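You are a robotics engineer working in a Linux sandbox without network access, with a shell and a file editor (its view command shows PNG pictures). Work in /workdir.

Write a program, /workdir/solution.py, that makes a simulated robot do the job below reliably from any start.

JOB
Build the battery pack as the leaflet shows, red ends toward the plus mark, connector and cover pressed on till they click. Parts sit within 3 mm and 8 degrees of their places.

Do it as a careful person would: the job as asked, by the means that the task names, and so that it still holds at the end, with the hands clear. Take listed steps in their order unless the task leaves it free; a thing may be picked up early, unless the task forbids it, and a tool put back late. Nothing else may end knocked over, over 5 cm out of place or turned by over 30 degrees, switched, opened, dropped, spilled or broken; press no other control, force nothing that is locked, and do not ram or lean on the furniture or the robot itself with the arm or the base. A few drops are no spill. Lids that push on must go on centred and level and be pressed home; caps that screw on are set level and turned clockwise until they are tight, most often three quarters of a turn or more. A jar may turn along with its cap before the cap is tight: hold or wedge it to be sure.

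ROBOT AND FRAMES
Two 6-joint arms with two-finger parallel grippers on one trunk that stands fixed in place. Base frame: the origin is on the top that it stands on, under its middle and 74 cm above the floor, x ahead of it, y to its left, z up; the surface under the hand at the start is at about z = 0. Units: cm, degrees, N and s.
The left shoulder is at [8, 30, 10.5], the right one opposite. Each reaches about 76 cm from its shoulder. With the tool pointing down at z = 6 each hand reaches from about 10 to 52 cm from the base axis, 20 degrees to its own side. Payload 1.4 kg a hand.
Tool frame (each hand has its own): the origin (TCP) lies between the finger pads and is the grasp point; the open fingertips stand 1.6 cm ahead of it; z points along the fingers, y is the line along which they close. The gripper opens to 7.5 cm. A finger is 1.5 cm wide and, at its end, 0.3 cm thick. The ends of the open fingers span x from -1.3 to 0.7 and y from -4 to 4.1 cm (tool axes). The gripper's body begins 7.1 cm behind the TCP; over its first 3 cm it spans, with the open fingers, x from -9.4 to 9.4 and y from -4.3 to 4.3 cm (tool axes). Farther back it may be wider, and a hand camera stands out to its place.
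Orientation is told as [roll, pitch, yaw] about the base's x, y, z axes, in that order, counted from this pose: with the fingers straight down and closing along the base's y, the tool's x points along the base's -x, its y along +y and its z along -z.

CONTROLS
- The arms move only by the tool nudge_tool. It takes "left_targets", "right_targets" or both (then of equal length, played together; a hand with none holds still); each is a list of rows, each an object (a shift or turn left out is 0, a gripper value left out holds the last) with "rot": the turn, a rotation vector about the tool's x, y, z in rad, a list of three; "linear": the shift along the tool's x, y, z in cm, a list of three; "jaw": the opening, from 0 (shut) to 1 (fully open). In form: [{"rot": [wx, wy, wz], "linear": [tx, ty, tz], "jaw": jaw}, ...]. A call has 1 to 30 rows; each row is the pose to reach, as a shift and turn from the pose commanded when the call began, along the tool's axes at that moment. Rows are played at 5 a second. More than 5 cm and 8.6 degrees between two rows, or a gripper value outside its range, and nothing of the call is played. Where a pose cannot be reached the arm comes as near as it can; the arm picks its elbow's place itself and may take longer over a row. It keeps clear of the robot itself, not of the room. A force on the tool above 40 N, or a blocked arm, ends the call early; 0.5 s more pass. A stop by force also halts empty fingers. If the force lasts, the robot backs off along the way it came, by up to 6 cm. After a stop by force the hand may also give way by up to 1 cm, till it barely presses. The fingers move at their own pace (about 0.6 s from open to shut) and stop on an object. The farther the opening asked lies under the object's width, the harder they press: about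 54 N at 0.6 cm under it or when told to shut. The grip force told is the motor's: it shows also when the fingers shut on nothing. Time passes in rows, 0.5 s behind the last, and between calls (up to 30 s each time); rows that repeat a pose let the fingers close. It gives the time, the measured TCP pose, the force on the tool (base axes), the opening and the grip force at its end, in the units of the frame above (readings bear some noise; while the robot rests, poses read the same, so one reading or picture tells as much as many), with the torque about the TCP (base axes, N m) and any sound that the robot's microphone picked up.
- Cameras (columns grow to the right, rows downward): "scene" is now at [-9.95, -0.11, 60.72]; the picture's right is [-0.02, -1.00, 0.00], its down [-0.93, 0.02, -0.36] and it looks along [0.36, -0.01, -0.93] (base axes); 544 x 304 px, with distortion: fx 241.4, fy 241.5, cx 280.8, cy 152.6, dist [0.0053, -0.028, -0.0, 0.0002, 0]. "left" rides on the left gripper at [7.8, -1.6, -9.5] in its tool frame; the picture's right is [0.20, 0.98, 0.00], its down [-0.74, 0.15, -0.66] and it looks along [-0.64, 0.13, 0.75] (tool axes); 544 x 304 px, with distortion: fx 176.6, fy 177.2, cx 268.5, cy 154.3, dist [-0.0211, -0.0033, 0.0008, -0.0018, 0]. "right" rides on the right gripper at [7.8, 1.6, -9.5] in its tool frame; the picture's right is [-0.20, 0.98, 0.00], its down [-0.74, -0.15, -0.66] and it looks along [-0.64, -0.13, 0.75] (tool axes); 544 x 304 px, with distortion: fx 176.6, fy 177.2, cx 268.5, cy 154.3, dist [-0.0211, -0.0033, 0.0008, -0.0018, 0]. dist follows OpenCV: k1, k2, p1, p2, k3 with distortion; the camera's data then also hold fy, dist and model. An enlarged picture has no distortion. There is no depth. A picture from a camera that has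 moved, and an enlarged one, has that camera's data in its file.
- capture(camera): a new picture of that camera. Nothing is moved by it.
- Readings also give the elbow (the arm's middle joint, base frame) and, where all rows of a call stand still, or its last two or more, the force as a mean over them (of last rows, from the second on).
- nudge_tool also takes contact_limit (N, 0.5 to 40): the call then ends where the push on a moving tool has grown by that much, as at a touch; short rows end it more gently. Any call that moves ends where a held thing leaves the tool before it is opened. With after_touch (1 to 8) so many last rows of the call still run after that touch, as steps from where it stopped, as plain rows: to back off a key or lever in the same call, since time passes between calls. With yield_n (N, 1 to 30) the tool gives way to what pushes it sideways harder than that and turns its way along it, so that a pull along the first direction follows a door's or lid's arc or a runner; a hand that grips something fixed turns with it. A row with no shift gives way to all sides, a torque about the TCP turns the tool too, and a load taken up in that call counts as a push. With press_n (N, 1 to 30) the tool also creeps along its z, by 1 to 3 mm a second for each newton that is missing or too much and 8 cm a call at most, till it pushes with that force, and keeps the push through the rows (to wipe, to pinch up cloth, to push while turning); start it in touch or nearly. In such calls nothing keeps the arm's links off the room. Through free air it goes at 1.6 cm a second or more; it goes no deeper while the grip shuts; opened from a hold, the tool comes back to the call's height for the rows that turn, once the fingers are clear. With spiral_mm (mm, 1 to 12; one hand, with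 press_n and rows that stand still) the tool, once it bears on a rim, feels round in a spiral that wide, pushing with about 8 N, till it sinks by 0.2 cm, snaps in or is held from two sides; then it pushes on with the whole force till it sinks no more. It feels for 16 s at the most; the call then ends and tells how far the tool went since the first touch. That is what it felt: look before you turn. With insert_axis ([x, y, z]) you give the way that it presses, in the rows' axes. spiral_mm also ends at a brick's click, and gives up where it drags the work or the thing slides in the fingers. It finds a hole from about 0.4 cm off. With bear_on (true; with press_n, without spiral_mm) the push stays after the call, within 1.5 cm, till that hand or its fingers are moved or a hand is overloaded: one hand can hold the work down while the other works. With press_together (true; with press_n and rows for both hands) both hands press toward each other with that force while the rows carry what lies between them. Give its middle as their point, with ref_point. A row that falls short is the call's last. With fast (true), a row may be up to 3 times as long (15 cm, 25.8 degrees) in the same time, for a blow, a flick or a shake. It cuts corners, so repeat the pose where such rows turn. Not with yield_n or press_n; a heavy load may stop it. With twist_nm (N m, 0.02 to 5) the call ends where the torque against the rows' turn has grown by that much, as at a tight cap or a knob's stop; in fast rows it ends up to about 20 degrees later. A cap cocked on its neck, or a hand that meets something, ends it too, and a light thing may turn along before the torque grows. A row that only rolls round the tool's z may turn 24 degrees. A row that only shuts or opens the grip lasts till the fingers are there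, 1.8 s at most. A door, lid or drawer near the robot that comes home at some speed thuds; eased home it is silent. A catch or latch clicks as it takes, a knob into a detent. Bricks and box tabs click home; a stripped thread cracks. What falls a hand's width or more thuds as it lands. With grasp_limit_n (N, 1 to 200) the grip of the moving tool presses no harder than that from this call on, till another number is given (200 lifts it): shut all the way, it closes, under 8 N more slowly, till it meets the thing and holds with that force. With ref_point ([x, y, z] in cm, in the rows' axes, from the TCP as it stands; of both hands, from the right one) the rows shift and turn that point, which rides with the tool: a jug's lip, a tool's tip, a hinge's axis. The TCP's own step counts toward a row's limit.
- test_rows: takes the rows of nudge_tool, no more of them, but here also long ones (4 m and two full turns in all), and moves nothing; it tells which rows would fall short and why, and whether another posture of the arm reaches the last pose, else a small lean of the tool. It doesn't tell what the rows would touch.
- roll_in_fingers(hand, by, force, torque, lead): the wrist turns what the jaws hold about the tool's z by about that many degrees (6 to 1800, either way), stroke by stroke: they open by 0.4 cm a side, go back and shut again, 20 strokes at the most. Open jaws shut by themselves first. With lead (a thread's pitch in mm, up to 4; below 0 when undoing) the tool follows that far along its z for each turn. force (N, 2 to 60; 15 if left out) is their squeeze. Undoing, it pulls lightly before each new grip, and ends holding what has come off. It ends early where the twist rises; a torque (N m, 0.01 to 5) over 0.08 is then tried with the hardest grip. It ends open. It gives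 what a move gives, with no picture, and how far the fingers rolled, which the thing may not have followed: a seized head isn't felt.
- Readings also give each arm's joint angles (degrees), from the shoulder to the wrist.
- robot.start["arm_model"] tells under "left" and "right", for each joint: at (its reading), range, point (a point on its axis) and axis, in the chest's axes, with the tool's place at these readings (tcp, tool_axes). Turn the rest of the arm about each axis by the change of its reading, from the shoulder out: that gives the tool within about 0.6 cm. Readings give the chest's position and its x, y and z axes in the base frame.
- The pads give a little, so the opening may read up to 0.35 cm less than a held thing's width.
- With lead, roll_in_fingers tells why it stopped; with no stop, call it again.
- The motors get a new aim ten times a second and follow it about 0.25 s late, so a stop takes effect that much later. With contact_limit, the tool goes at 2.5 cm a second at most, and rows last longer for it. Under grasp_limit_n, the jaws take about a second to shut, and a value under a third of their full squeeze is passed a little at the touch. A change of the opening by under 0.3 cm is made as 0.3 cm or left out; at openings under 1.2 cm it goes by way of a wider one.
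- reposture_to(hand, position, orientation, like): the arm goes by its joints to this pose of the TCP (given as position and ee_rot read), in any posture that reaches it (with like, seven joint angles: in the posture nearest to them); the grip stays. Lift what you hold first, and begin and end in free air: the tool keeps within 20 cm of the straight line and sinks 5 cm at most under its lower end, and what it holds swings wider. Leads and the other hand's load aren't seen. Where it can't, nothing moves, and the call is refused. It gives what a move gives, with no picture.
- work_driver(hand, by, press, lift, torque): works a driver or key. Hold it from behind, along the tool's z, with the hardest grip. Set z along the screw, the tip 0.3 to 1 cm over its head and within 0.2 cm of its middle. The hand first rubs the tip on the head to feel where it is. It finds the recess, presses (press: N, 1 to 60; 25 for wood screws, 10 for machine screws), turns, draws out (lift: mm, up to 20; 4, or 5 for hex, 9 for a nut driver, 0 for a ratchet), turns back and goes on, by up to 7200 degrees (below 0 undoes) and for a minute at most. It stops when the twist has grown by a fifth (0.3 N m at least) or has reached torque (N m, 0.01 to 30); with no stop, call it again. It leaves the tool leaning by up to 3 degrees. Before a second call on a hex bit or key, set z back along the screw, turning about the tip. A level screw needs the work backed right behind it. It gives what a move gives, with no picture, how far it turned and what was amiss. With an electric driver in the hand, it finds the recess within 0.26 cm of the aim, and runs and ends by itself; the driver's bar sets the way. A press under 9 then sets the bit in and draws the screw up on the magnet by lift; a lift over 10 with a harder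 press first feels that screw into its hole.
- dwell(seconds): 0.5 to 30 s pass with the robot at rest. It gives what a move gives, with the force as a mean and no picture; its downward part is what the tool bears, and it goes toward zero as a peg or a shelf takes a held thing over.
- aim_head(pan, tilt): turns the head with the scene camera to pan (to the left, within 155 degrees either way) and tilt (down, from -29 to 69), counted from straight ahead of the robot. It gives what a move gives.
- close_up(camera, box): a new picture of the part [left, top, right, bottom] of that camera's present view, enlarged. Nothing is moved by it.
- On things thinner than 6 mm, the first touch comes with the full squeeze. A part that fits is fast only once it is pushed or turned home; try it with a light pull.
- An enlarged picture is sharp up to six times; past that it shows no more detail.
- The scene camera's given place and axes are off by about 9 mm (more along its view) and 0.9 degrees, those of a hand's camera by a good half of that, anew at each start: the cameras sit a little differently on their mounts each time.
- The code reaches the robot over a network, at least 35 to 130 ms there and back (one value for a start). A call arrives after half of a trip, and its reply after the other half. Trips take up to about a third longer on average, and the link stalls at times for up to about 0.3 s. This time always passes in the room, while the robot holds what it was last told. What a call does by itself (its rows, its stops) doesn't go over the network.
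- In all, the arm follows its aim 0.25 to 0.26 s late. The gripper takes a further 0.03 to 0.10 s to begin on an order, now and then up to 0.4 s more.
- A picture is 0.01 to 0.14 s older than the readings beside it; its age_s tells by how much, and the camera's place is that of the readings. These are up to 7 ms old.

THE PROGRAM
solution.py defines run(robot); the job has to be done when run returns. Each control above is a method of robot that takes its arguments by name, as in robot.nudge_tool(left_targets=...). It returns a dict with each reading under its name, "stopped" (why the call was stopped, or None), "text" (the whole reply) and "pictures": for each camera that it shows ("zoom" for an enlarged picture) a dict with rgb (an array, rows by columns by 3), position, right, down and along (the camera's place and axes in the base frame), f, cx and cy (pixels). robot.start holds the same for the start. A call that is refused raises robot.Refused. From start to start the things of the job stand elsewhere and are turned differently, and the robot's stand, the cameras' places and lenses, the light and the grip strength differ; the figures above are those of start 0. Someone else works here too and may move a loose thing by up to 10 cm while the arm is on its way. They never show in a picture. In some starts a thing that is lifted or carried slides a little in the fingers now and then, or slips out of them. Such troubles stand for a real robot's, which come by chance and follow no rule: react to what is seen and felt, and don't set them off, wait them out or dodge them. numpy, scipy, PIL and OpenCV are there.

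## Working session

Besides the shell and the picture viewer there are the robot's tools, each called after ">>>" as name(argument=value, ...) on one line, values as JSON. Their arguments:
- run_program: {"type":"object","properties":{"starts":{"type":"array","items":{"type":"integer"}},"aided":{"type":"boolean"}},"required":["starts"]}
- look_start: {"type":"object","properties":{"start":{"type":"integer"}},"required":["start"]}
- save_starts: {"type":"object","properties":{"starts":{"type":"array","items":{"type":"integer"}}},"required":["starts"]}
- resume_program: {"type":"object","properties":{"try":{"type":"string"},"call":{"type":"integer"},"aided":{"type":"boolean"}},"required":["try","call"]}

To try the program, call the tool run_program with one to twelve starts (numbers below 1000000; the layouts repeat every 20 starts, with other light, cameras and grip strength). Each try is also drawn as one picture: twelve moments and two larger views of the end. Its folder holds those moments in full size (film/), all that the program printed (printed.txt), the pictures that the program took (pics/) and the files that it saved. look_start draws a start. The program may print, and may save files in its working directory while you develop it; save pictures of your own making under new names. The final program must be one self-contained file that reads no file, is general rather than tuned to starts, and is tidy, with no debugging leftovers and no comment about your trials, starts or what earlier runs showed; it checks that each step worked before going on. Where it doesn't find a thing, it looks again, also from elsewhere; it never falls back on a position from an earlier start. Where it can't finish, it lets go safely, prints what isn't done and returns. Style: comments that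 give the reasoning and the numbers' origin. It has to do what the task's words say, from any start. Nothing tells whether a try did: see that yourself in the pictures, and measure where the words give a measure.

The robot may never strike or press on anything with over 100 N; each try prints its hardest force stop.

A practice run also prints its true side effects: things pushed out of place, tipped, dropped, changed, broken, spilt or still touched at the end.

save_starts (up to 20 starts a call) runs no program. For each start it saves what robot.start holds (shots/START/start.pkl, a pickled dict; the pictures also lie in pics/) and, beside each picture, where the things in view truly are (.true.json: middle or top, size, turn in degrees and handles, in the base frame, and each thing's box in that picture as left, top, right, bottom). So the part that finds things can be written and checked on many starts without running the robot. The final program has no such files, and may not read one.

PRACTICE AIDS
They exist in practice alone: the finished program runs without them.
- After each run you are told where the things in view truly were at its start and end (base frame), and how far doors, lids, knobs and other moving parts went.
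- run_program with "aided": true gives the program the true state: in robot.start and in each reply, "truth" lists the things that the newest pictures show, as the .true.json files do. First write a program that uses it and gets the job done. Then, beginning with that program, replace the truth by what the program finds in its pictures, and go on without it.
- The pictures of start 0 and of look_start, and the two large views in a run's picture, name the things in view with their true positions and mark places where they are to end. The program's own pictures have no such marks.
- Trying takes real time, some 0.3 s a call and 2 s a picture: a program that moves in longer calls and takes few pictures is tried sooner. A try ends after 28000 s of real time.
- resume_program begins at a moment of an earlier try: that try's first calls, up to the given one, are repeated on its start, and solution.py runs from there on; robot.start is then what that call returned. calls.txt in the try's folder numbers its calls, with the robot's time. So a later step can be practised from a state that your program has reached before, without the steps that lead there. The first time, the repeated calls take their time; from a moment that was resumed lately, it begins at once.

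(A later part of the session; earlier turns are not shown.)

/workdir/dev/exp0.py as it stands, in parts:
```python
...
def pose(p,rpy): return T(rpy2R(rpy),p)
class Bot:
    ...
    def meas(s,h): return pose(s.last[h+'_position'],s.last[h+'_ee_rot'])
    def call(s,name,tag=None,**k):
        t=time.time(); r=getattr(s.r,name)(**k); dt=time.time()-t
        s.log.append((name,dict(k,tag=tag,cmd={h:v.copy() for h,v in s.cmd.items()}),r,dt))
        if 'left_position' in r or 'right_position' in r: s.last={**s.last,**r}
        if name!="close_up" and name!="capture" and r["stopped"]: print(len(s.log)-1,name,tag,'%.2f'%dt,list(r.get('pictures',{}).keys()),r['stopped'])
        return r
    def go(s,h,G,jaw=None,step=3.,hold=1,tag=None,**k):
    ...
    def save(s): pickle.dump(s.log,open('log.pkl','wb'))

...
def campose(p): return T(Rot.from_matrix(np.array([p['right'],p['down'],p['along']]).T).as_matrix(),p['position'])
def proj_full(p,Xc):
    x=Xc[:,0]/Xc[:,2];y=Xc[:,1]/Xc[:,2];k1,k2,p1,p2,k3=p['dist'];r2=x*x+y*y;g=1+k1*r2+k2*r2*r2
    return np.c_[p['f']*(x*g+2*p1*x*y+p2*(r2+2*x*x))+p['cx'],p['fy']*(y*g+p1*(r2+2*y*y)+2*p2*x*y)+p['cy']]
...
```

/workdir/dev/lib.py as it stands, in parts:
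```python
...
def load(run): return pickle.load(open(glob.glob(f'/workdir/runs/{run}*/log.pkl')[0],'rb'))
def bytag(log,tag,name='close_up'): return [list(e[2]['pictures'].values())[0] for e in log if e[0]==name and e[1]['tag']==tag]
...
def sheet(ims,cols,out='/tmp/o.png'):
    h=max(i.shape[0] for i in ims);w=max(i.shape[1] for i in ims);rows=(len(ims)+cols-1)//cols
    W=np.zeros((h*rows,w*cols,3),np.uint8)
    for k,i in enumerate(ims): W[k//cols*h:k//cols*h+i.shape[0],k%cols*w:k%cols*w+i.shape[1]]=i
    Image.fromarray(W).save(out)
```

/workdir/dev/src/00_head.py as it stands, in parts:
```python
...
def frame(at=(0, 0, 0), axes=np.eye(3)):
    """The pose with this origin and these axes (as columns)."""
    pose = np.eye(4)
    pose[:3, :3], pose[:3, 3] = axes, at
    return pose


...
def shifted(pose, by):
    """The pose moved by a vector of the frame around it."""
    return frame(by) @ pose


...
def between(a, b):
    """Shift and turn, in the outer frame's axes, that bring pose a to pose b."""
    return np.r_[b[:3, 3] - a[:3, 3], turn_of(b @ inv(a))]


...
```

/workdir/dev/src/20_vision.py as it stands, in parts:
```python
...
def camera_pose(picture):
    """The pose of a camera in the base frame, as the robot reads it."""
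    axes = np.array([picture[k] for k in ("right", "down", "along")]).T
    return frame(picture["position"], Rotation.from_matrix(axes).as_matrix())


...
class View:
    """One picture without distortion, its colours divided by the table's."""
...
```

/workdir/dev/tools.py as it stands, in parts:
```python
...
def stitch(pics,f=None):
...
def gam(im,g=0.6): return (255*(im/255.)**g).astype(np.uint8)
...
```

View /tmp/o.png

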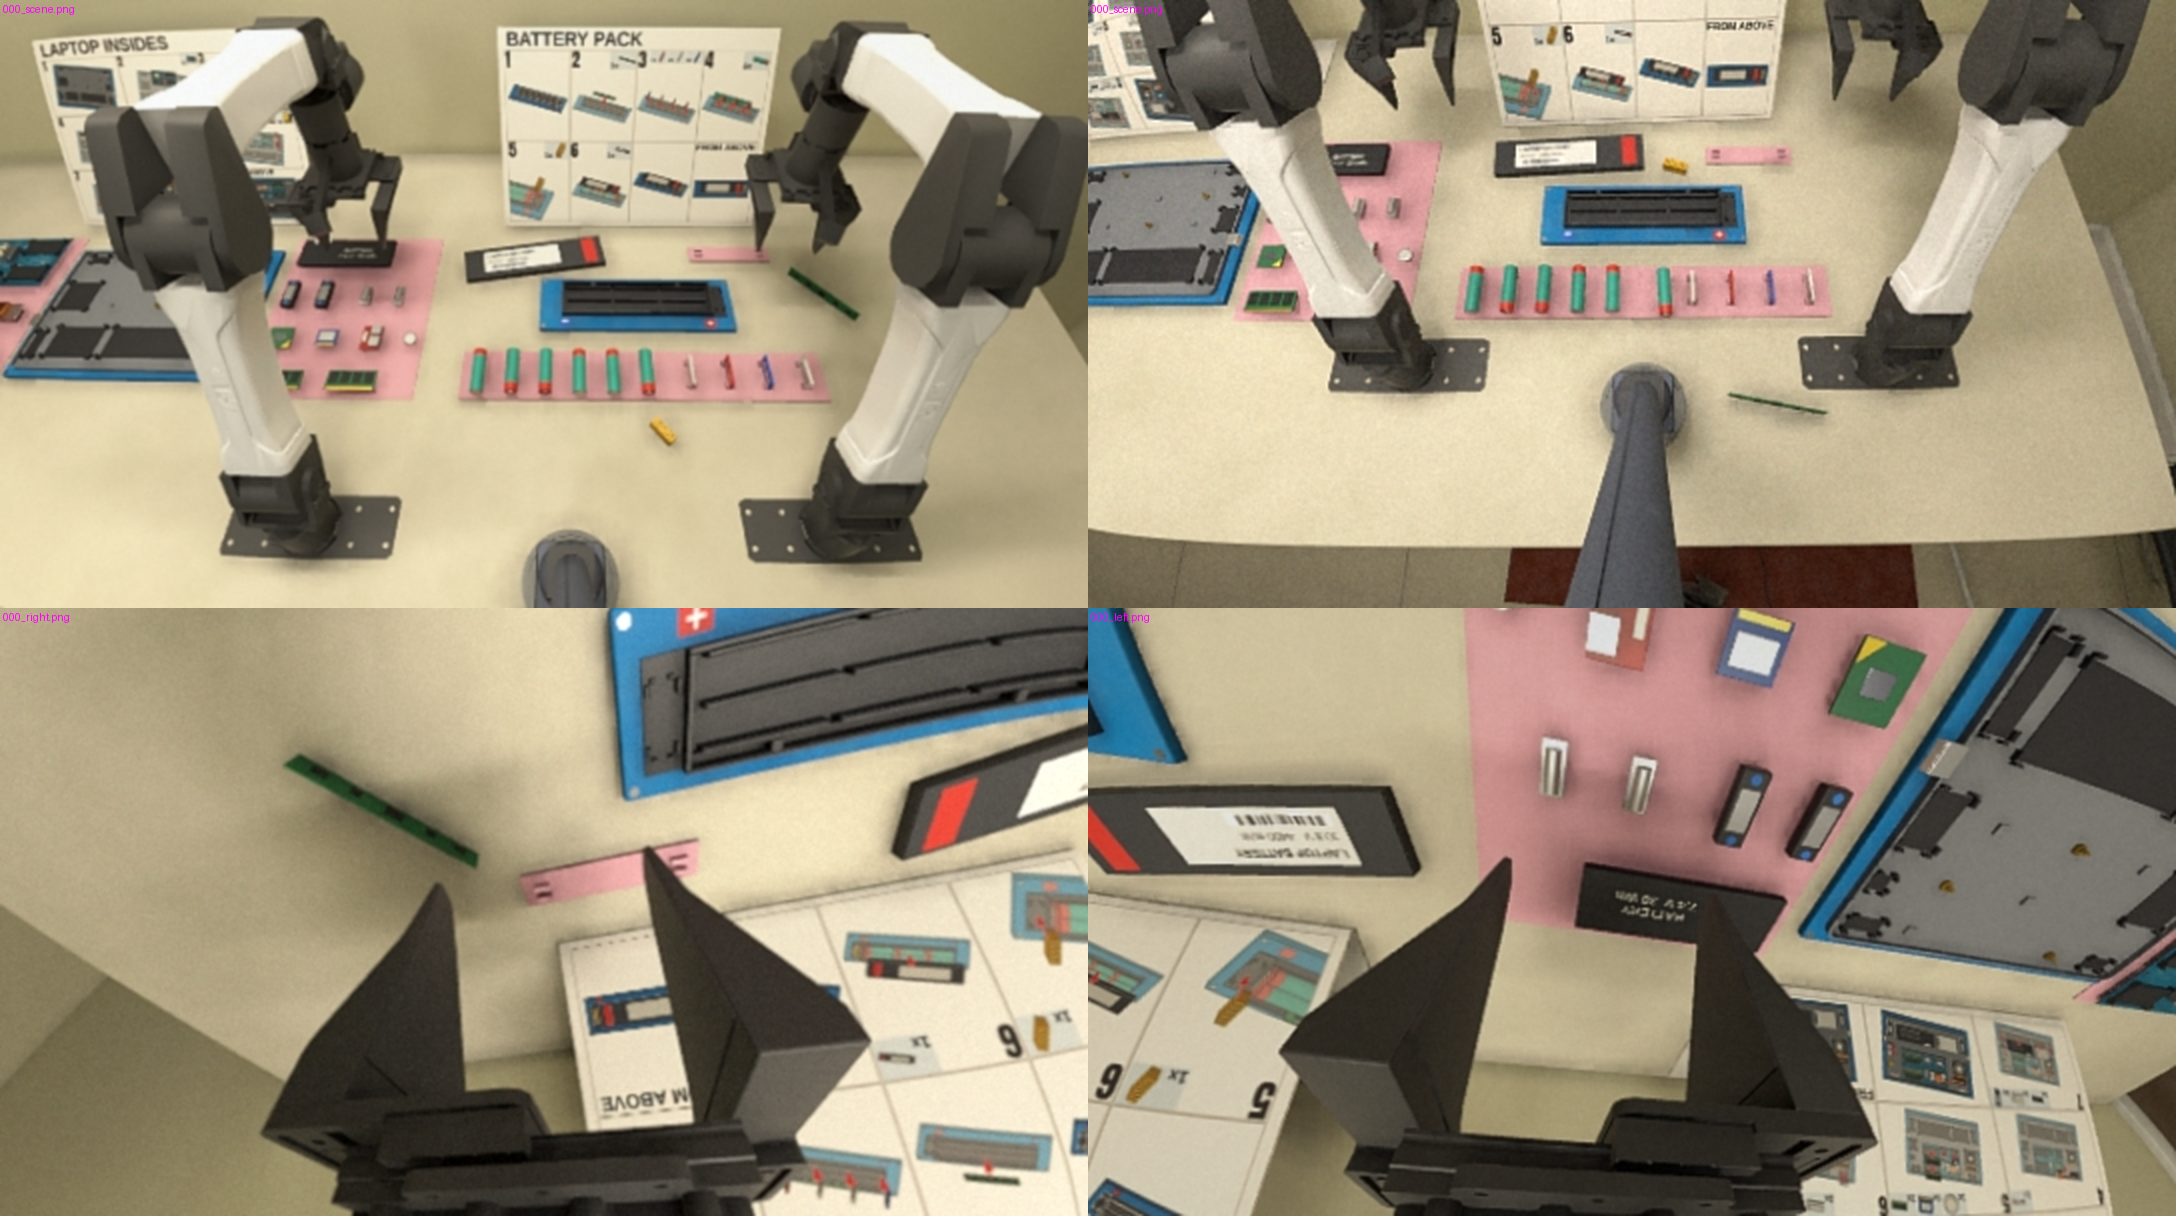

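```bash
cd /workdir; cat dev/exp0.py > solution.py; cat >> solution.py <<'EOF'

def run(robot):
    b=Bot(robot);h='right'
    G=pose([38.6,-14,12],[0,0,0]);b.go(h,G,jaw=0.1)
    G=pose([38.6,-14,5],[0,0,0]);b.go(h,G)
    def look(tag): b.call('close_up',tag=tag,camera=h,box=[150.,20.,390.,154.])
    b.call('capture',tag='w',camera=h);look('0')
    for ax in range(3):
        for d in [.05]*6+[-.05]*8+[.2,-.2,.2,-.2,.5,-.5]:
            G=G.copy();G[ax,3]+=d
            b.go(h,G,hold=0,tag=('step',ax,d));look('s')
    b.call('dwell',seconds=3.,tag='dwell');look('s')
    for ax in range(3):
        for d in [.5,.5,-.5,-.5,-.5,.5]:
            G=G.copy();G[:3,:3]=Rot.from_rotvec(np.radians(d)*np.eye(3)[ax]).as_matrix()@G[:3,:3]
            b.go(h,G,hold=0,tag=('rot',ax,d));look('s')
    # touches on the table
    G=pose([38.6,-30,6],[0,0,0]);b.go(h,G,jaw=0.)
    for lim in (2,4,8):
        G=pose([38.6,-30,3],[0,0,0]);b.go(h,G,tag='above')
        r=b.go(h,pose([38.6,-30,0],[0,0,0]),step=.3,hold=0,contact_limit=lim,tag='touch');print(r['text'])
        r=b.call('dwell',seconds=1.,tag='dwell');print(r['right_position'],r.get('right_mean force'),r['right_wrist_force'])
        r=b.call('nudge_tool',tag='up',right_targets=[{'linear':[0,0,-2.]}]*2);print(r['right_position'],r['right_ee_rot'],r['right_wrist_force'])
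        b.cmd[h]=b.meas(h)
    b.save()
EOF
```

```text
(no output)
```

>>> run_program(starts=[7], aided=true)

```text
start 7: the program ran to its end; ended at 89 s after 175 calls; force stops 0; side effects: none; picture: runs/007_start7/film.png
truly, at the start (base frame, cm): battery cell middle [25.9, 12.5, 1.5], turned 90.0 degrees; battery cell middle [25.9, 7.9, 1.5], turned 90.0 degrees; battery cell middle [25.9, 3.3, 1.5], turned 90.0 degrees; battery cell middle [25.9, -1.3, 1.5], turned 90.0 degrees; battery cell middle [25.9, -5.9, 1.5], turned 90.0 degrees; battery cell middle [25.9, -10.5, 1.5], turned 90.0 degrees; blue contact plate middle [25.9, -26.9, 1.4], turned -90.0 degrees; white contact plate middle [25.9, -16.5, 1.4], turned -90.0 degrees; white contact plate middle [25.9, -32.1, 1.4], turned -90.0 degrees; red contact plate middle [25.9, -21.7, 1.4], turned -90.0 degrees; protection board middle [40.0, -38.7, 0.9], turned 41.0 degrees; battery connector middle [17.6, -11.9, 0.8], turned -51.0 degrees; battery cover middle [46.9, 5.7, 0.6], turned -80.0 degrees; lid hinge middle [38.9, 31.0, 1.4], turned 0.0 degrees; lid hinge middle [38.9, 26.0, 1.4], turned 0.0 degrees; speaker middle [38.9, 37.3, 1.4], turned -90.0 degrees
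truly, at the end (base frame, cm): battery cell middle [25.9, 12.5, 1.5], turned 90.0 degrees; battery cell middle [25.9, 7.9, 1.5], turned 90.0 degrees; battery cell middle [25.9, 3.3, 1.5], turned 90.0 degrees; battery cell middle [25.9, -1.3, 1.5], turned 90.0 degrees; battery cell middle [25.9, -5.9, 1.5], turned 90.0 degrees; battery cell middle [25.9, -10.5, 1.5], turned 90.0 degrees; blue contact plate middle [25.9, -26.9, 1.4], turned -90.0 degrees; white contact plate middle [25.9, -16.5, 1.4], turned -90.0 degrees; white contact plate middle [25.9, -32.1, 1.4], turned -90.0 degrees; red contact plate middle [25.9, -21.7, 1.4], turned -90.0 degrees; protection board middle [40.0, -38.7, 0.9], turned 41.0 degrees; battery connector middle [17.6, -11.9, 0.8], turned -51.0 degrees; battery cover middle [46.9, 5.7, 0.6], turned -80.0 degrees; lid hinge middle [38.9, 31.0, 1.4], turned 0.0 degrees; lid hinge middle [38.9, 26.0, 1.4], turned 0.0 degrees; speaker middle [38.9, 37.3, 1.4], turned -90.0 degrees
0.1, 0.1] [2.8, 0.4, -0.4]
169 nudge_tool touch 1.72 [] stopped in row 9 (right hand): the force on the tool changed by as much as was asked; the commanded pose now lies on the row's line, as far along as the tool got
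clock: 80.7
left_position: [39.78, 29.66, 12.23]
left_ee_rot: [-0.2, 1.3, 0.1]
left_wrist_force: [-0.4, -0.4, -0.1]
left_wrist_torque: [0.02, -0.01, -0.02]
left_finger_gap: 7.49
left_grasp_force: 0.1
left_joint angles: [0.4, 26.0, 0.0, 73.4, 81.9, 89.7, 0.4]
left_elbow: [19.59, 29.92, 34.22]
right_position: [38.68, -30.02, 1.64]
right_ee_rot: [-0.1, -0.2, 0.1]
right_wrist_force: [-0.2, 0.1, 1.3]
right_wrist_torque: [0.03, 0.04, 0.0]
right_finger_gap: 0.0
right_grasp_force: 43.6
right_joint angles: [0.0, 25.3, 0.0, 98.6, 55.9, 90.1, 0.0]
right_elbow: [19.3, -30.0, 34.4]
right joints allow a turn about the tool's z of: [120.0, -120.0]
chest position: [0.0, 0.01, 10.5]
chest axes: [[1.0, 0.0, 0.0], [0.0, 1.0, 0.0], [0.0, 0.0, 1.0]]
head pan, tilt: [1.0, 53.4]
stopped in row 9 (right hand): the force on the tool changed by as much as was asked; the commanded pose now lies on the row's line, as far along as the tool got
[38.68, -30.02, 1.64] [0.15, 0.37, 0.07] [-0.3, -0.4, 0.3]
[38.52, -30.04, 3.37] [-0.1, 0.0, 0.1] [0.4, -0.3, 0.0]
173 nudge_tool touch 1.65 [] stopped in row 10 (right hand): the force on the tool changed by as much as was asked; the commanded pose now lies on the row's line, as far along as the tool got
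clock: 86.7
left_position: [39.78, 29.66, 12.23]
left_ee_rot: [-0.2, 1.3, 0.1]
left_wrist_force: [0.2, 0.3, 0.5]
left_wrist_torque: [-0.02, -0.01, -0.04]
left_finger_gap: 7.49
left_grasp_force: 0.1
left_joint angles: [0.4, 26.0, 0.0, 73.4, 81.9, 89.7, 0.4]
left_elbow: [19.59, 29.92, 34.22]
right_position: [38.66, -29.99, 1.68]
right_ee_rot: [0.1, -0.1, 0.0]
right_wrist_force: [0.5, 0.8, -0.1]
right_wrist_torque: [0.0, 0.01, -0.02]
right_finger_gap: 0.0
right_grasp_force: 43.8
right_joint angles: [0.0, 25.3, 0.0, 98.5, 56.0, 89.9, -0.1]
right_elbow: [19.3, -30.0, 34.39]
right joints allow a turn about the tool's z of: [120.0, -120.0]
chest position: [0.0, 0.01, 10.5]
chest axes: [[1.0, 0.0, 0.0], [0.0, 1.0, 0.0], [0.0, 0.0, 1.0]]
head pan, tilt: [1.0, 53.4]
stopped in row 10 (right hand): the force on the tool changed by as much as was asked; the commanded pose now lies on the row's line, as far along as the tool got
[38.68, -29.99, 1.66] [-0.87, 0.22, -0.12] [-0.5, 0.3, 0.3]
[38.63, -30.03, 3.22] [0.1, 0.4, 0.0] [0.1, -0.6, -1.3]
```

```bash
cd /workdir/dev; cat > t3.py <<'EOF'
from lib import *
L=load('007');W=np.array([185,171,138.]);I=np.eye(4);tab=[(TABLE_TOP,I)]
def tool(r,h='right'): return frame(r[h+'_position'],Rotation.from_euler('xyz',r[h+'_ee_rot'],degrees=True).as_matrix()@np.diag([-1,1,-1]))
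pic=bytag(L,'w','capture')[0];C=shifted(camera_pose(pic),[-38.6,10,0]);print(pic['position'],pic['right'])
v=View(pic,W,C);f=Fit(JIG,I,[v],tab,[.7,.7,.7,3,3,3],frame(C[:3,3]),reaches=(28,12,5,2.5))
E=inv(f.pose);print(f.quality)
ref=None
for i,e in enumerate(L):
    if e[0]=='close_up':
        p=e[2]['pictures']['zoom'];C=shifted(camera_pose(p),[-38.6,10,0]);v=View(p,W,E@C)
        f=Fit(JIG,I,[v],tab,[.3,.3,.3,1,1,1],frame(v.pose[:3,3]),reaches=(10,5,2.5));Ct=inv(f.pose)@v.pose
        m=L[i-1] if L[i-1][0]!='capture' else L[i-2]
        Tr=shifted(tool(m[2]),[-38.6,10,0]);cmd=shifted(m[1]['cmd']['right'],[-38.6,10,0])
        if ref is None: ref=(inv(C)@Tr);T0=Ct@ref;cmd0=cmd;E=Ct@inv(C);Tr0=Tr
        print(m[1]['tag'],'cmd',between(cmd0,cmd),'read-cmd',between(cmd,C@ref).round(2),'true-read',between(E@C@ref,Ct@ref).round(3),'%.2f'%f.quality)
EOF
python3 t3.py; head -c 1500 ../runs/007_start7/printed.txt | tail -c 300;  grep -A3 "^\[38" ../runs/007_start7/printed.txt | grep "^\["
```

```text
[ 30.73 -12.43  14.65] [0.204 0.979 0.005]
0.6567796610169492
None cmd [0. 0. 0. 0. 0. 0.] read-cmd [-0.    0.09  0.32  0.1  -0.5  -0.1 ] true-read [ 0. -0.  0.  0.  0.  0.] 0.72
('step', 0, 0.05) cmd [0.05 0.   0.   0.   0.   0.  ] read-cmd [-0.06  0.09  0.19  0.01 -0.28 -0.08] true-read [-0.011 -0.007 -0.01  -0.005  0.021 -0.018] 0.72
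('step', 0, 0.05) cmd [0.1 0.  0.  0.  0.  0. ] read-cmd [-0.09  0.02  0.16 -0.02 -0.23 -0.15] true-read [-0.042  0.052 -0.016 -0.031  0.01   0.059] 0.72
('step', 0, 0.05) cmd [0.15 0.   0.   0.   0.   0.  ] read-cmd [-0.13  0.03  0.1  -0.06 -0.16 -0.15] true-read [-0.057  0.046 -0.027 -0.057  0.003  0.039] 0.72
('step', 0, 0.05) cmd [0.2 0.  0.  0.  0.  0. ] read-cmd [-0.09  0.06  0.07 -0.04 -0.18 -0.14] true-read [-0.058  0.05  -0.017 -0.024 -0.012  0.056] 0.72
('step', 0, 0.05) cmd [0.25 0.   0.   0.   0.   0.  ] read-cmd [-0.13  0.06  0.08 -0.04 -0.19 -0.14] true-read [-0.067  0.053 -0.027 -0.026 -0.005  0.056] 0.72
('step', 0, 0.05) cmd [0.3 0.  0.  0.  0.  0. ] read-cmd [-0.07  0.13  0.07 -0.02 -0.23 -0.17] true-read [-0.064  0.034 -0.039 -0.    -0.069  0.095] 0.72
('step', 0, -0.05) cmd [0.25 0.   0.   0.   0.   0.  ] read-cmd [-0.01  0.12  0.07 -0.01 -0.25 -0.18] true-read [-0.066  0.045 -0.043 -0.017 -0.055  0.106] 0.72
('step', 0, -0.05) cmd [0.2 0.  0.  0.  0.  0. ] read-cmd [ 0.04  0.12  0.07 -0.01 -0.25 -0.18] true-read [-0.065  0.043 -0.043 -0.016 -0.066  0.106] 0.73
('step', 0, -0.05) cmd [0.15 0.   0.   0.   0.   0.  ] read-cmd [ 0.07  0.12  0.07 -0.02 -0.24 -0.16] true-read [-0.052  0.037 -0.041  0.004 -0.03   0.101] 0.72
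('step', 0, -0.05) cmd [0.1 0.  0.  0.  0.  0. ] read-cmd [ 0.11  0.12  0.07 -0.02 -0.23 -0.16] true-read [-0.053  0.037 -0.042 -0.003 -0.041  0.092] 0.73
('step', 0, -0.05) cmd [0.05 0.   0.   0.   0.   0.  ] read-cmd [ 0.07  0.11  0.   -0.08 -0.11 -0.1 ] true-read [-0.033  0.016 -0.055 -0.033 -0.002  0.019] 0.72
('step', 0, -0.05) cmd [0. 0. 0. 0. 0. 0.] read-cmd [ 0.01  0.06 -0.11 -0.17  0.08 -0.13] true-read [-0.042  0.01  -0.044 -0.05   0.069  0.039] 0.71
('step', 0, -0.05) cmd [-0.05  0.    0.    0.    0.    0.  ] read-cmd [-0.02  0.02 -0.17 -0.21  0.23 -0.1 ] true-read [-0.061  0.004 -0.018 -0.064  0.056  0.002] 0.73
('step', 0, -0.05) cmd [-0.1  0.   0.   0.   0.   0. ] read-cmd [ 0.02  0.04 -0.17 -0.21  0.22 -0.08] true-read [-0.054 -0.021 -0.022 -0.067  0.046 -0.02 ] 0.73
('step', 0, 0.2) cmd [0.1 0.  0.  0.  0.  0. ] read-cmd [-0.12  0.03 -0.12 -0.19  0.17 -0.11] true-read [-0.067  0.013 -0.024 -0.077 -0.014 -0.004] 0.71
('step', 0, -0.2) cmd [-0.1  0.   0.   0.   0.   0. ] read-cmd [ 0.06  0.06 -0.12 -0.18  0.14 -0.08] true-read [-0.044 -0.013 -0.038 -0.12  -0.044 -0.049] 0.71
('step', 0, 0.2) cmd [0.1 0.  0.  0.  0.  0. ] read-cmd [-0.09  0.04 -0.07 -0.17  0.08 -0.12] true-read [-0.068  0.021 -0.051 -0.057  0.003  0.012] 0.71
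('step', 0, -0.2) cmd [-0.1  0.   0.   0.   0.   0. ] read-cmd [ 0.08  0.04 -0.14 -0.17  0.05 -0.08] true-read [-0.061  0.012 -0.044 -0.066  0.082 -0.016] 0.73
('step', 0, 0.5) cmd [0.4 0.  0.  0.  0.  0. ] read-cmd [-0.14  0.11  0.08 -0.   -0.26 -0.17] true-read [-0.066  0.061 -0.051 -0.024 -0.082  0.112] 0.73
('step', 0, -0.5) cmd [-0.1  0.   0.   0.   0.   0. ] read-cmd [-0.    0.05 -0.24 -0.23  0.27 -0.03] true-read [-0.044 -0.039 -0.051 -0.144 -0.    -0.083] 0.73
('step', 1, 0.05) cmd [-0.1   0.05  0.    0.    0.    0.  ] read-cmd [-0.02  0.   -0.24 -0.25  0.3  -0.04] true-read [-0.038 -0.036 -0.053 -0.176 -0.075 -0.119] 0.72
('step', 1, 0.05) cmd [-0.1  0.1  0.   0.   0.   0. ] read-cmd [-0.03 -0.01 -0.24 -0.25  0.3  -0.05] true-read [-0.036 -0.059 -0.051 -0.157 -0.056 -0.135] 0.72
('step', 1, 0.05) cmd [-0.1   0.15  0.    0.    0.    0.  ] read-cmd [-0.04 -0.06 -0.24 -0.25  0.3  -0.05] true-read [-0.027 -0.058 -0.055 -0.171 -0.079 -0.14 ] 0.72
('step', 1, 0.05) cmd [-0.1  0.2  0.   0.   0.   0. ] read-cmd [-0.07 -0.02 -0.18 -0.24  0.26 -0.04] true-read [-0.011 -0.071 -0.065 -0.159 -0.013 -0.153] 0.73
('step', 1, 0.05) cmd [-0.1   0.25  0.    0.    0.    0.  ] read-cmd [-0.07 -0.08 -0.19 -0.24  0.27 -0.04] true-read [-0.01  -0.058 -0.059 -0.136  0.    -0.136] 0.73
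('step', 1, 0.05) cmd [-0.1  0.3  0.   0.   0.   0. ] read-cmd [-0.06 -0.07 -0.18 -0.22  0.21 -0.04] true-read [-0.035 -0.044 -0.064 -0.172  0.005 -0.162] 0.72
('step', 1, -0.05) cmd [-0.1   0.25  0.    0.    0.    0.  ] read-cmd [-0.07 -0.03 -0.19 -0.23  0.24 -0.04] true-read [-0.029 -0.043 -0.053 -0.158 -0.084 -0.154] 0.72
('step', 1, -0.05) cmd [-0.1  0.2  0.   0.   0.   0. ] read-cmd [-0.05 -0.01 -0.19 -0.23  0.23 -0.08] true-read [-0.048 -0.006 -0.051 -0.167 -0.067 -0.115] 0.72
('step', 1, -0.05) cmd [-0.1   0.15  0.    0.    0.    0.  ] read-cmd [-0.01 -0.01 -0.16 -0.24  0.25 -0.16] true-read [-0.08   0.052 -0.077 -0.161 -0.089 -0.026] 0.72
('step', 1, -0.05) cmd [-0.1  0.1  0.   0.   0.   0. ] read-cmd [-0.02  0.07 -0.16 -0.24  0.24 -0.13] true-read [-0.073  0.014 -0.073 -0.125 -0.042 -0.04 ] 0.73
('step', 1, -0.05) cmd [-0.1   0.05  0.    0.    0.    0.  ] read-cmd [-0.    0.06 -0.16 -0.24  0.23 -0.17] true-read [-0.09   0.072 -0.074 -0.166 -0.061  0.011] 0.72
('step', 1, -0.05) cmd [-0.1  0.   0.   0.   0.   0. ] read-cmd [-0.04  0.05 -0.2  -0.2   0.14 -0.24] true-read [-0.089  0.116 -0.051 -0.145  0.068  0.105] 0.72
('step', 1, -0.05) cmd [-0.1  -0.05  0.    0.    0.    0.  ] read-cmd [-0.07  0.13 -0.23 -0.23  0.23 -0.17] true-read [-0.078  0.078 -0.053 -0.202 -0.107  0.024] 0.73
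('step', 1, -0.05) cmd [-0.1 -0.1  0.   0.   0.   0. ] read-cmd [-0.06  0.16 -0.23 -0.23  0.23 -0.19] true-read [-0.086  0.092 -0.053 -0.227 -0.104  0.025] 0.73
('step', 1, 0.2) cmd [-0.1  0.1  0.   0.   0.   0. ] read-cmd [-0.08 -0.   -0.23 -0.23  0.23 -0.14] true-read [-0.067  0.056 -0.05  -0.216 -0.102 -0.019] 0.72
('step', 1, -0.2) cmd [-0.1 -0.1  0.   0.   0.   0. ] read-cmd [-0.05  0.14 -0.22 -0.22  0.2  -0.11] true-read [-0.088  0.111 -0.046 -0.223 -0.072  0.052] 0.72
('step', 1, 0.2) cmd [-0.1  0.1  0.   0.   0.   0. ] read-cmd [-0.09  0.03 -0.22 -0.23  0.19 -0.02] true-read [-0.051  0.021 -0.044 -0.184 -0.058 -0.046] 0.72
('step', 1, -0.2) cmd [-0.1 -0.1  0.   0.   0.   0. ] read-cmd [-0.05  0.14 -0.21 -0.21  0.18 -0.07] true-read [-0.088  0.1   -0.043 -0.206 -0.046  0.051] 0.72
('step', 1, 0.5) cmd [-0.1  0.4  0.   0.   0.   0. ] read-cmd [-0.1  -0.15 -0.13 -0.18  0.09 -0.16] true-read [ 0.001 -0.054 -0.069 -0.164 -0.083 -0.167] 0.72
('step', 1, -0.5) cmd [-0.1 -0.1  0.   0.   0.   0. ] read-cmd [-0.07  0.13 -0.2  -0.19  0.14 -0.11] true-read [-0.077  0.12  -0.048 -0.231 -0.026  0.069] 0.72
('step', 2, 0.05) cmd [-0.1  -0.1   0.05  0.    0.    0.  ] read-cmd [-0.1   0.16 -0.22 -0.2   0.17 -0.07] true-read [-0.042  0.084 -0.03  -0.127 -0.055  0.074] 0.72
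('step', 2, 0.05) cmd [-0.1 -0.1  0.1  0.   0.   0. ] read-cmd [-0.07  0.16 -0.27 -0.18  0.11 -0.09] true-read [-0.07   0.089 -0.039 -0.143 -0.031  0.096] 0.73
('step', 2, 0.05) cmd [-0.1  -0.1   0.15  0.    0.    0.  ] read-cmd [-0.11  0.11 -0.3  -0.25  0.23 -0.1 ] true-read [-0.066  0.117 -0.026 -0.147 -0.038  0.09 ] 0.72
('step', 2, 0.05) cmd [-0.1 -0.1  0.2  0.   0.   0. ] read-cmd [-0.11  0.1  -0.34 -0.25  0.22 -0.11] true-read [-0.064  0.125 -0.033 -0.138 -0.011  0.097] 0.71
('step', 2, 0.05) cmd [-0.1  -0.1   0.25  0.    0.    0.  ] read-cmd [-0.13  0.1  -0.33 -0.29  0.33 -0.12] true-read [-0.086  0.106 -0.057 -0.22  -0.073  0.06 ] 0.71
('step', 2, 0.05) cmd [-0.1 -0.1  0.3  0.   0.   0. ] read-cmd [-0.13  0.1  -0.39 -0.28  0.32 -0.12] true-read [-0.084  0.104 -0.047 -0.225 -0.085  0.056] 0.72
('step', 2, -0.05) cmd [-0.1  -0.1   0.25  0.    0.    0.  ] read-cmd [-0.12  0.1  -0.34 -0.28  0.32 -0.12] true-read [-0.083  0.104 -0.043 -0.216 -0.091  0.06 ] 0.73
('step', 2, -0.05) cmd [-0.1 -0.1  0.2  0.   0.   0. ] read-cmd [-0.11  0.08 -0.3  -0.28  0.32 -0.14] true-read [-0.1    0.122 -0.031 -0.206 -0.099  0.096] 0.73
('step', 2, -0.05) cmd [-0.1  -0.1   0.15  0.    0.    0.  ] read-cmd [-0.09  0.1  -0.23 -0.24  0.22 -0.14] true-read [-0.101  0.112 -0.053 -0.223 -0.018  0.088] 0.72
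('step', 2, -0.05) cmd [-0.1 -0.1  0.1  0.   0.   0. ] read-cmd [-0.1   0.11 -0.19 -0.26  0.26 -0.12] true-read [-0.086  0.098 -0.037 -0.2   -0.052  0.071] 0.71
('step', 2, -0.05) cmd [-0.1  -0.1   0.05  0.    0.    0.  ] read-cmd [-0.09  0.09 -0.16 -0.25  0.21 -0.12] true-read [-0.09   0.12  -0.049 -0.168 -0.018  0.085] 0.72
('step', 2, -0.05) cmd [-0.1 -0.1  0.   0.   0.   0. ] read-cmd [-0.09  0.09 -0.11 -0.24  0.21 -0.12] true-read [-0.089  0.115 -0.053 -0.172 -0.041  0.083] 0.71
('step', 2, -0.05) cmd [-0.1  -0.1  -0.05  0.    0.    0.  ] read-cmd [-0.09  0.09 -0.06 -0.24  0.2  -0.13] true-read [-0.087  0.118 -0.052 -0.171 -0.019  0.084] 0.71
('step', 2, -0.05) cmd [-0.1 -0.1 -0.1  0.   0.   0. ] read-cmd [-0.08  0.11 -0.09 -0.2   0.14 -0.13] true-read [-0.084  0.104 -0.032 -0.168 -0.015  0.083] 0.71
('step', 2, 0.2) cmd [-0.1 -0.1  0.1  0.   0.   0. ] read-cmd [-0.12  0.22 -0.27 -0.23  0.2   0.02] true-read [-0.05  -0.016 -0.049 -0.155 -0.052 -0.063] 0.72
('step', 2, -0.2) cmd [-0.1 -0.1 -0.1  0.   0.   0. ] read-cmd [-0.05  0.13 -0.09 -0.2   0.11 -0.11] true-read [-0.098  0.084 -0.04  -0.182 -0.031  0.051] 0.71
('step', 2, 0.2) cmd [-0.1 -0.1  0.1  0.   0.   0. ] read-cmd [-0.05  0.12 -0.28 -0.21  0.13 -0.12] true-read [-0.097  0.093 -0.041 -0.164 -0.035  0.069] 0.71
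('step', 2, -0.2) cmd [-0.1 -0.1 -0.1  0.   0.   0. ] read-cmd [-0.04  0.12 -0.07 -0.2   0.1  -0.13] true-read [-0.104  0.094 -0.045 -0.168  0.002  0.073] 0.71
('step', 2, 0.5) cmd [-0.1 -0.1  0.4  0.   0.   0. ] read-cmd [-0.13  0.12 -0.31 -0.27  0.34 -0.09] true-read [-0.071  0.064 -0.079 -0.203 -0.101  0.031] 0.73
('step', 2, -0.5) cmd [-0.1 -0.1 -0.1  0.   0.   0. ] read-cmd [-0.04  0.15 -0.04 -0.16  0.   -0.11] true-read [-0.069  0.078 -0.038 -0.138  0.003  0.065] 0.72
dwell cmd [-0.1 -0.1 -0.1  0.   0.   0. ] read-cmd [-0.04  0.14 -0.04 -0.17  0.01 -0.11] true-read [-0.071  0.081 -0.046 -0.153 -0.038  0.049] 0.71
('rot', 0, 0.5) cmd [-0.1 -0.1 -0.1  0.5  0.   0. ] read-cmd [-0.03  0.07 -0.02 -0.35  0.17 -0.11] true-read [-0.065  0.106 -0.05  -0.189 -0.072  0.12 ] 0.72
('rot', 0, 0.5) cmd [-0.1 -0.1 -0.1  1.   0.   0. ] read-cmd [-0.04  0.01 -0.13 -0.5   0.13 -0.01] true-read [-0.081  0.094 -0.026 -0.219 -0.063  0.144] 0.72
('rot', 0, -0.5) cmd [-0.1 -0.1 -0.1  0.5  0.   0. ] read-cmd [-0.02  0.12 -0.02 -0.03 -0.01  0.14] true-read [-0.05  -0.001 -0.051 -0.133  0.023  0.012] 0.71
('rot', 0, -0.5) cmd [-0.1 -0.1 -0.1  0.   0.   0. ] read-cmd [-0.03  0.05  0.05  0.14 -0.02  0.13] true-read [-0.024 -0.006 -0.03  -0.026  0.088 -0.018] 0.72
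('rot', 0, -0.5) cmd [-0.1 -0.1 -0.1 -0.5  0.   0. ] read-cmd [-0.05  0.02  0.03  0.36 -0.05  0.13] true-read [-0.017 -0.045 -0.007 -0.049  0.045 -0.081] 0.72
('rot', 0, 0.5) cmd [-0.1 -0.1 -0.1  0.   0.   0. ] read-cmd [ 0.04 -0.08  0.03 -0.06 -0.1  -0.09] true-read [-0.063  0.08  -0.007 -0.059  0.004  0.149] 0.73
('rot', 1, 0.5) cmd [-0.1 -0.1 -0.1  0.   0.5 -0. ] read-cmd [-0.06  0.01  0.02 -0.15 -0.33  0.08] true-read [-0.004 -0.024 -0.063 -0.137 -0.046 -0.053] 0.72
('rot', 1, 0.5) cmd [-0.1 -0.1 -0.1  0.   1.  -0. ] read-cmd [-0.02  0.01  0.05 -0.26 -0.56  0.03] true-read [-0.01  -0.005 -0.055 -0.157 -0.136 -0.025] 0.71
('rot', 1, -0.5) cmd [-0.1 -0.1 -0.1  0.   0.5 -0. ] read-cmd [-0.02  0.01  0.06 -0.26 -0.07  0.04] true-read [-0.011 -0.005 -0.063 -0.139 -0.09  -0.023] 0.71
('rot', 1, -0.5) cmd [-0.1 -0.1 -0.1  0.   0.  -0. ] read-cmd [-0.03  0.03 -0.1  -0.25  0.26  0.12] true-read [-0.008 -0.036 -0.036 -0.095 -0.041 -0.093] 0.72
('rot', 1, -0.5) cmd [-0.1 -0.1 -0.1  0.  -0.5  0. ] read-cmd [ 0.03  0.01 -0.13 -0.15  0.08  0.13] true-read [-0.021 -0.043 -0.054 -0.057  0.194 -0.058] 0.73
('rot', 1, 0.5) cmd [-0.1 -0.1 -0.1  0.   0.  -0. ] read-cmd [ 0.09 -0.1  -0.01 -0.18 -0.21 -0.21] true-read [-0.082  0.075 -0.039 -0.054  0.071  0.183] 0.73
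('rot', 2, 0.5) cmd [-0.1 -0.1 -0.1  0.   0.   0.5] read-cmd [ 0.01  0.02 -0.06 -0.19 -0.23 -0.26] true-read [-0.015 -0.055  0.011 -0.027  0.091 -0.093] 0.74
('rot', 2, 0.5) cmd [-0.1 -0.1 -0.1  0.   0.   1. ] read-cmd [ 0.04 -0.01 -0.03 -0.2  -0.22 -0.52] true-read [-0.037 -0.043 -0.018 -0.02   0.102 -0.065] 0.73
('rot', 2, -0.5) cmd [-0.1 -0.1 -0.1  0.   0.   0.5] read-cmd [ 0.04  0.01 -0.04 -0.2  -0.21 -0.08] true-read [-0.036 -0.059 -0.006 -0.002  0.095 -0.047] 0.73
('rot', 2, -0.5) cmd [-0.1 -0.1 -0.1  0.   0.   0. ] read-cmd [ 0.04 -0.03 -0.02 -0.2  -0.23  0.05] true-read [-0.037  0.003 -0.026 -0.022  0.095  0.046] 0.74
('rot', 2, -0.5) cmd [-0.1 -0.1 -0.1  0.   0.  -0.5] read-cmd [ 0.05  0.02 -0.02 -0.17 -0.27  0.26] true-read [-0.048 -0.022 -0.024 -0.053  0.137  0.052] 0.73
('rot', 2, 0.5) cmd [-0.1 -0.1 -0.1  0.   0.   0. ] read-cmd [-0.05  0.05 -0.1  -0.25 -0.07 -0.12] true-read [-0.004 -0.078  0.016 -0.055 -0.023 -0.084] 0.73
2] [-0.1, 0.1, 0.1] [2.8, 0.4, -0.4]
169 nudge_tool touch 1.72 [] stopped in row 9 (right hand): the force on the tool changed by as much as was asked; the commanded pose now lies on the row's line, as far along as the tool got
clock: 80.7
left_position: [39.78, 29.66, 12.23]
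left_ee_rot: [-0.2, 1.3[38.56, -29.97, 1.92] [-0.27, 0.25, -0.25] [-1.2, 0.6, 0.5]
[38.54, -29.94, 3.82] [-0.1, 0.1, 0.1] [2.8, 0.4, -0.4]
[38.68, -30.02, 1.64] [0.15, 0.37, 0.07] [-0.3, -0.4, 0.3]
[38.52, -30.04, 3.37] [-0.1, 0.0, 0.1] [0.4, -0.3, 0.0]
[38.68, -29.99, 1.66] [-0.87, 0.22, -0.12] [-0.5, 0.3, 0.3]
[38.63, -30.03, 3.22] [0.1, 0.4, 0.0] [0.1, -0.6, -1.3]
```

```bash
cd /workdir/dev; cat > t4.py <<'EOF'
from lib import *
import tools
L=load('006')
ims=[]
for t in ['F1','F0.5','F0.25','F0','G1','G2']:
    P=bytag(L,t);q=tools.stitch(P,f=np.median([p['f'] for p in P]));print(t,len(P),q['rgb'].shape,q['f'],q['cx'],q['cy'])
    im=tools.gam(np.clip(q['rgb']*1.3,0,255),.55);Image.fromarray(im).save(f'/tmp/{t}.png');ims.append(im)
sheet([ims[0],ims[3],ims[4],ims[5]],2)
EOF
python3 t4.py
```

```text
F1 3 (512, 993, 3) 591.1 471.3 183.71491110365648
F0.5 3 (512, 993, 3) 591.1 471.3 183.71491110365648
F0.25 3 (512, 993, 3) 591.1 471.3 183.71491110365648
F0 3 (512, 993, 3) 591.1 471.3 183.71491110365648
G1 6 (803, 725, 3) 1984.1 -411.5702630652381 428.5423543076456
G2 2 (456, 548, 3) 721.55 281.97228367404085 632.5433422010641
```

View /tmp/o.png

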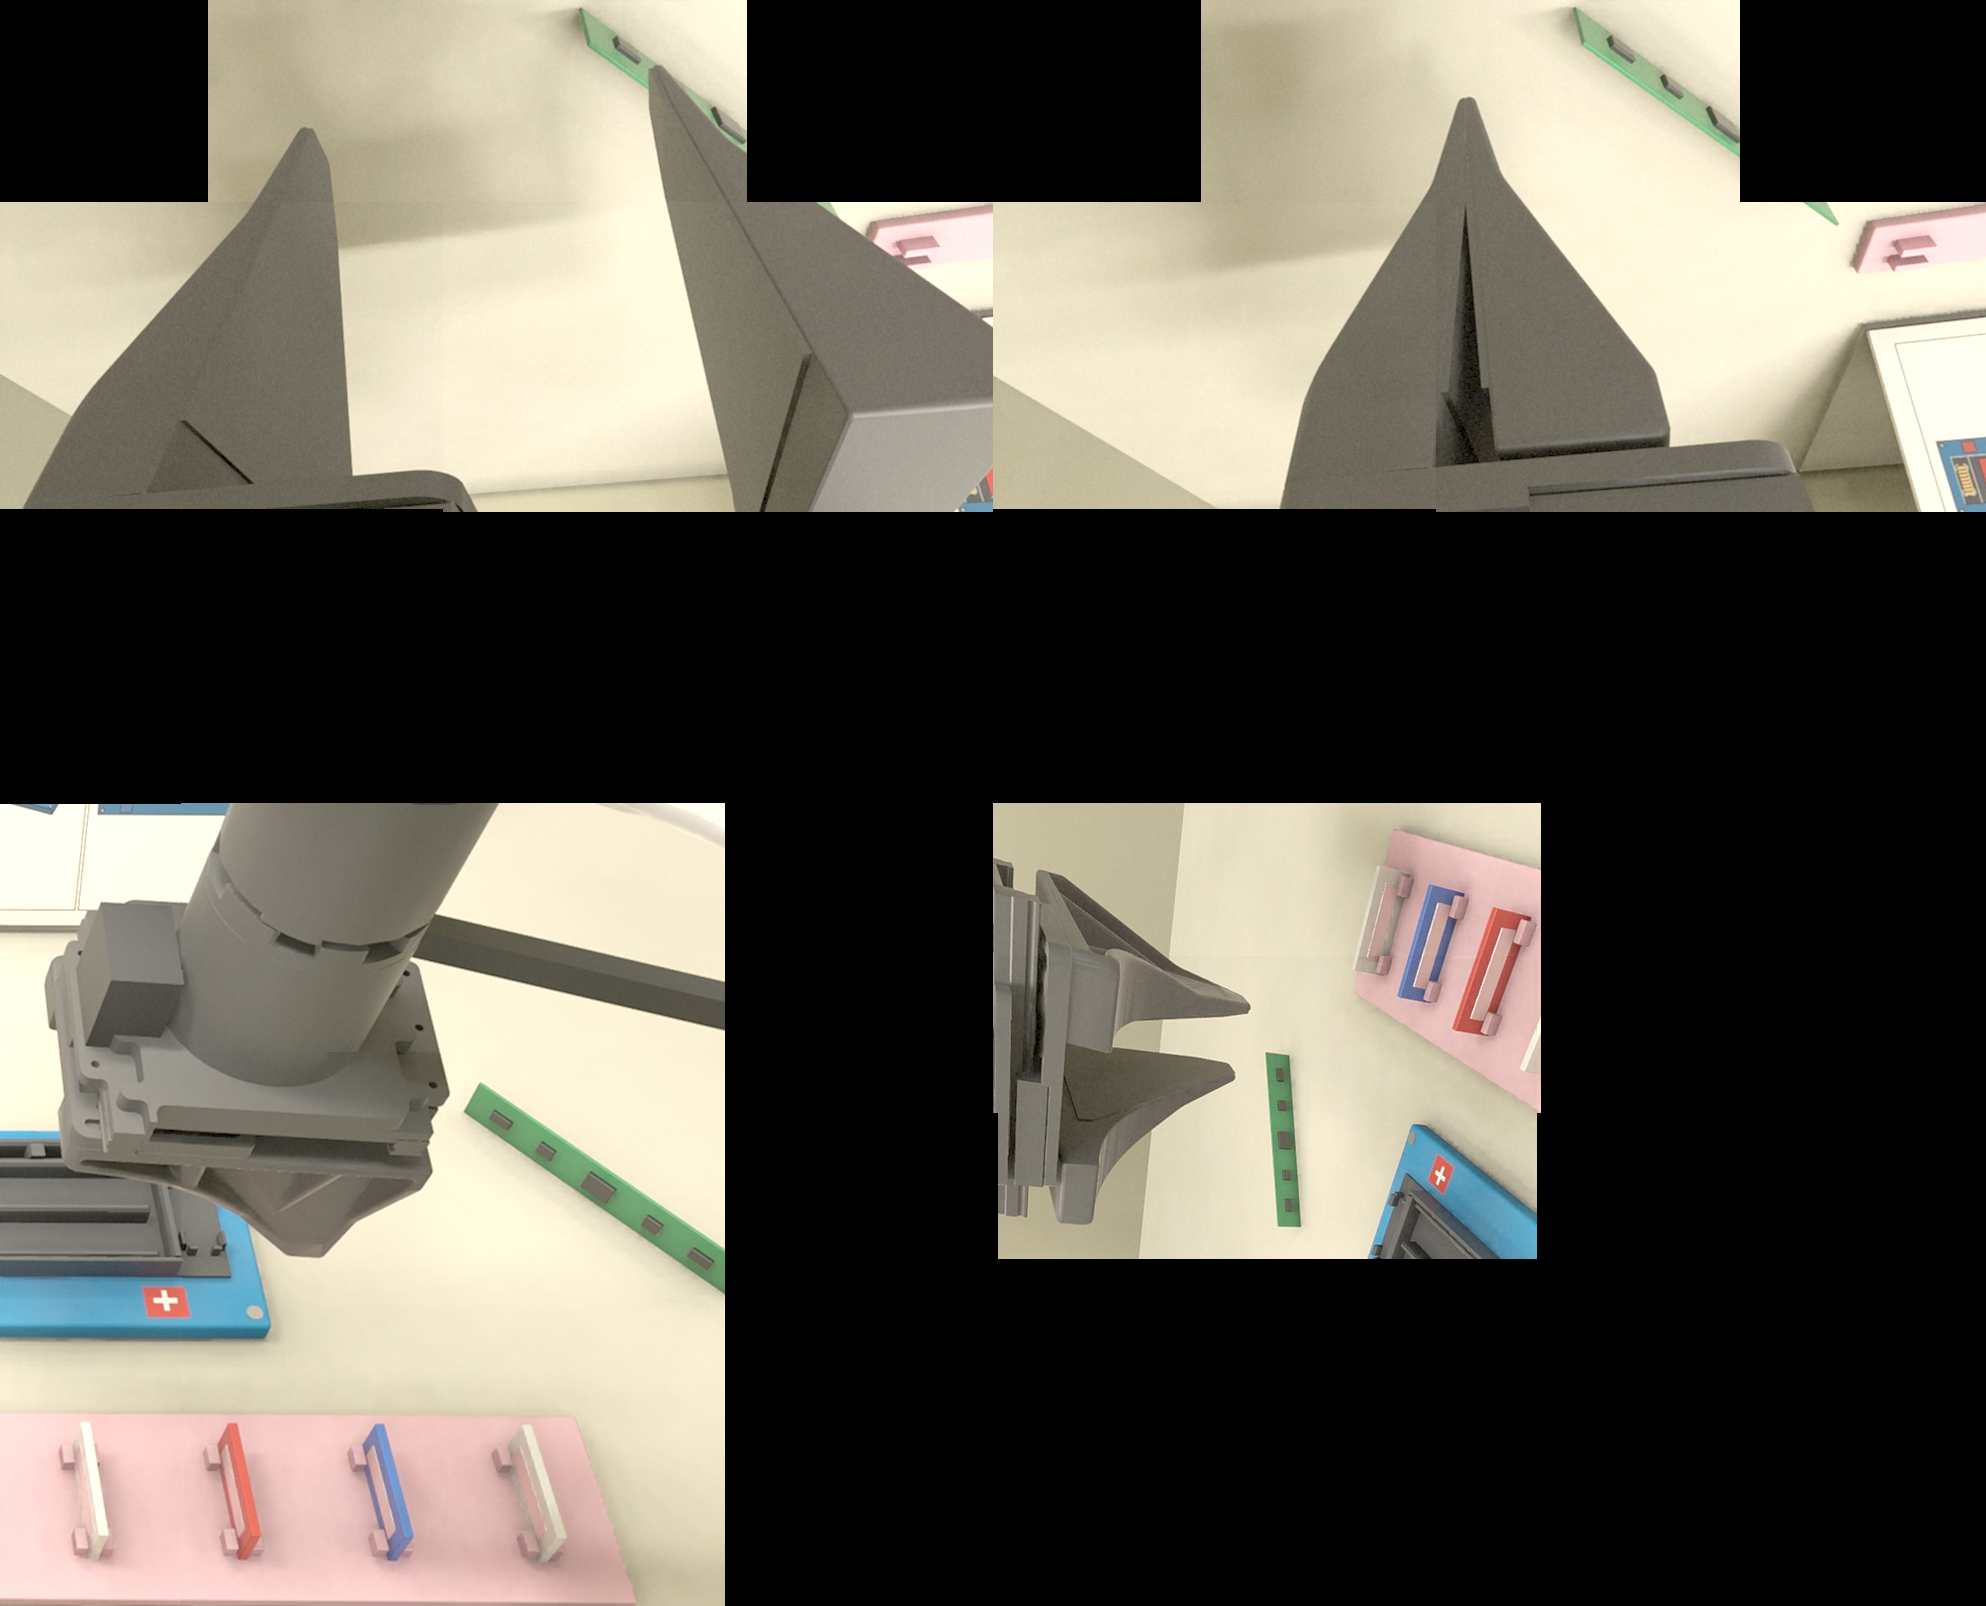

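```bash
cd /workdir; cat dev/exp0.py > solution.py; cat >> solution.py <<'EOF'

def zoom_at(b,cam,tag,P,w=95):
    p=b.call('capture',tag=tag,camera=cam)['pictures'][cam]
    C=np.linalg.inv(campose(p));Xc=np.array(P)@C[:3,:3].T+C[:3,3]
    for u,v in proj_full(p,Xc):
        h=w*304/544;x=np.clip(u-w/2,0,544-w);y=np.clip(v-h/2,0,304-h)
        b.call('close_up',tag=tag,camera=cam,box=[float(x),float(y),float(x+w),float(y+h)])
def run(robot):
    b=Bot(robot)
    b.go('left',pose([32,28,22],[0,0,0]));b.go('right',pose([32,-28,22],[0,0,0]))
    b.go('left',pose([28,10,20],[0,-25,-90]))
    p=b.call('capture',tag='w',camera='left')['pictures']['left'];C=campose(p)
    P=C[:3,3]+C[:3,:3]@np.array([0,.12,1])*25;print(P)
    for yaw in (0,45,90,135):
        G=pose(P,[0,0,yaw]);b.go('right',G,jaw=1.)
        if yaw==90:
            zoom_at(b,'left','Y90o',[P],130)
        b.go('right',G,jaw=0.3,hold=4)
        zoom_at(b,'left','Y%d'%yaw,[P+[0,0,0.5],P+[0,0,5]])
    b.go('right',pose([24,-36,16],[0,0,0]),jaw=1.,hold=4)
    b.go('left',pose([16,8,16],[0,0,-70]),jaw=1.,hold=4)
    for j in (1,.6,.3,0.):
        for h in('right','left'):
            b.go(h,b.cmd[h],jaw=j,hold=4)
            b.call('capture',tag='%s%g'%(h,j),camera=h)
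            for box in ([200,105,290,155],[255,95,345,145],[190,100,370,200],[100,95,440,285]):
                if h=='left': box=[537-box[2],box[1],537-box[0],box[3]]
                b.call('close_up',tag='%s%g'%(h,j),camera=h,box=box)
    b.call('close_up',tag='full',camera='right',box=[0,0,544,304]);b.call('capture',tag='full',camera='right')
    b.save()
EOF
```

```text
(no output)
```

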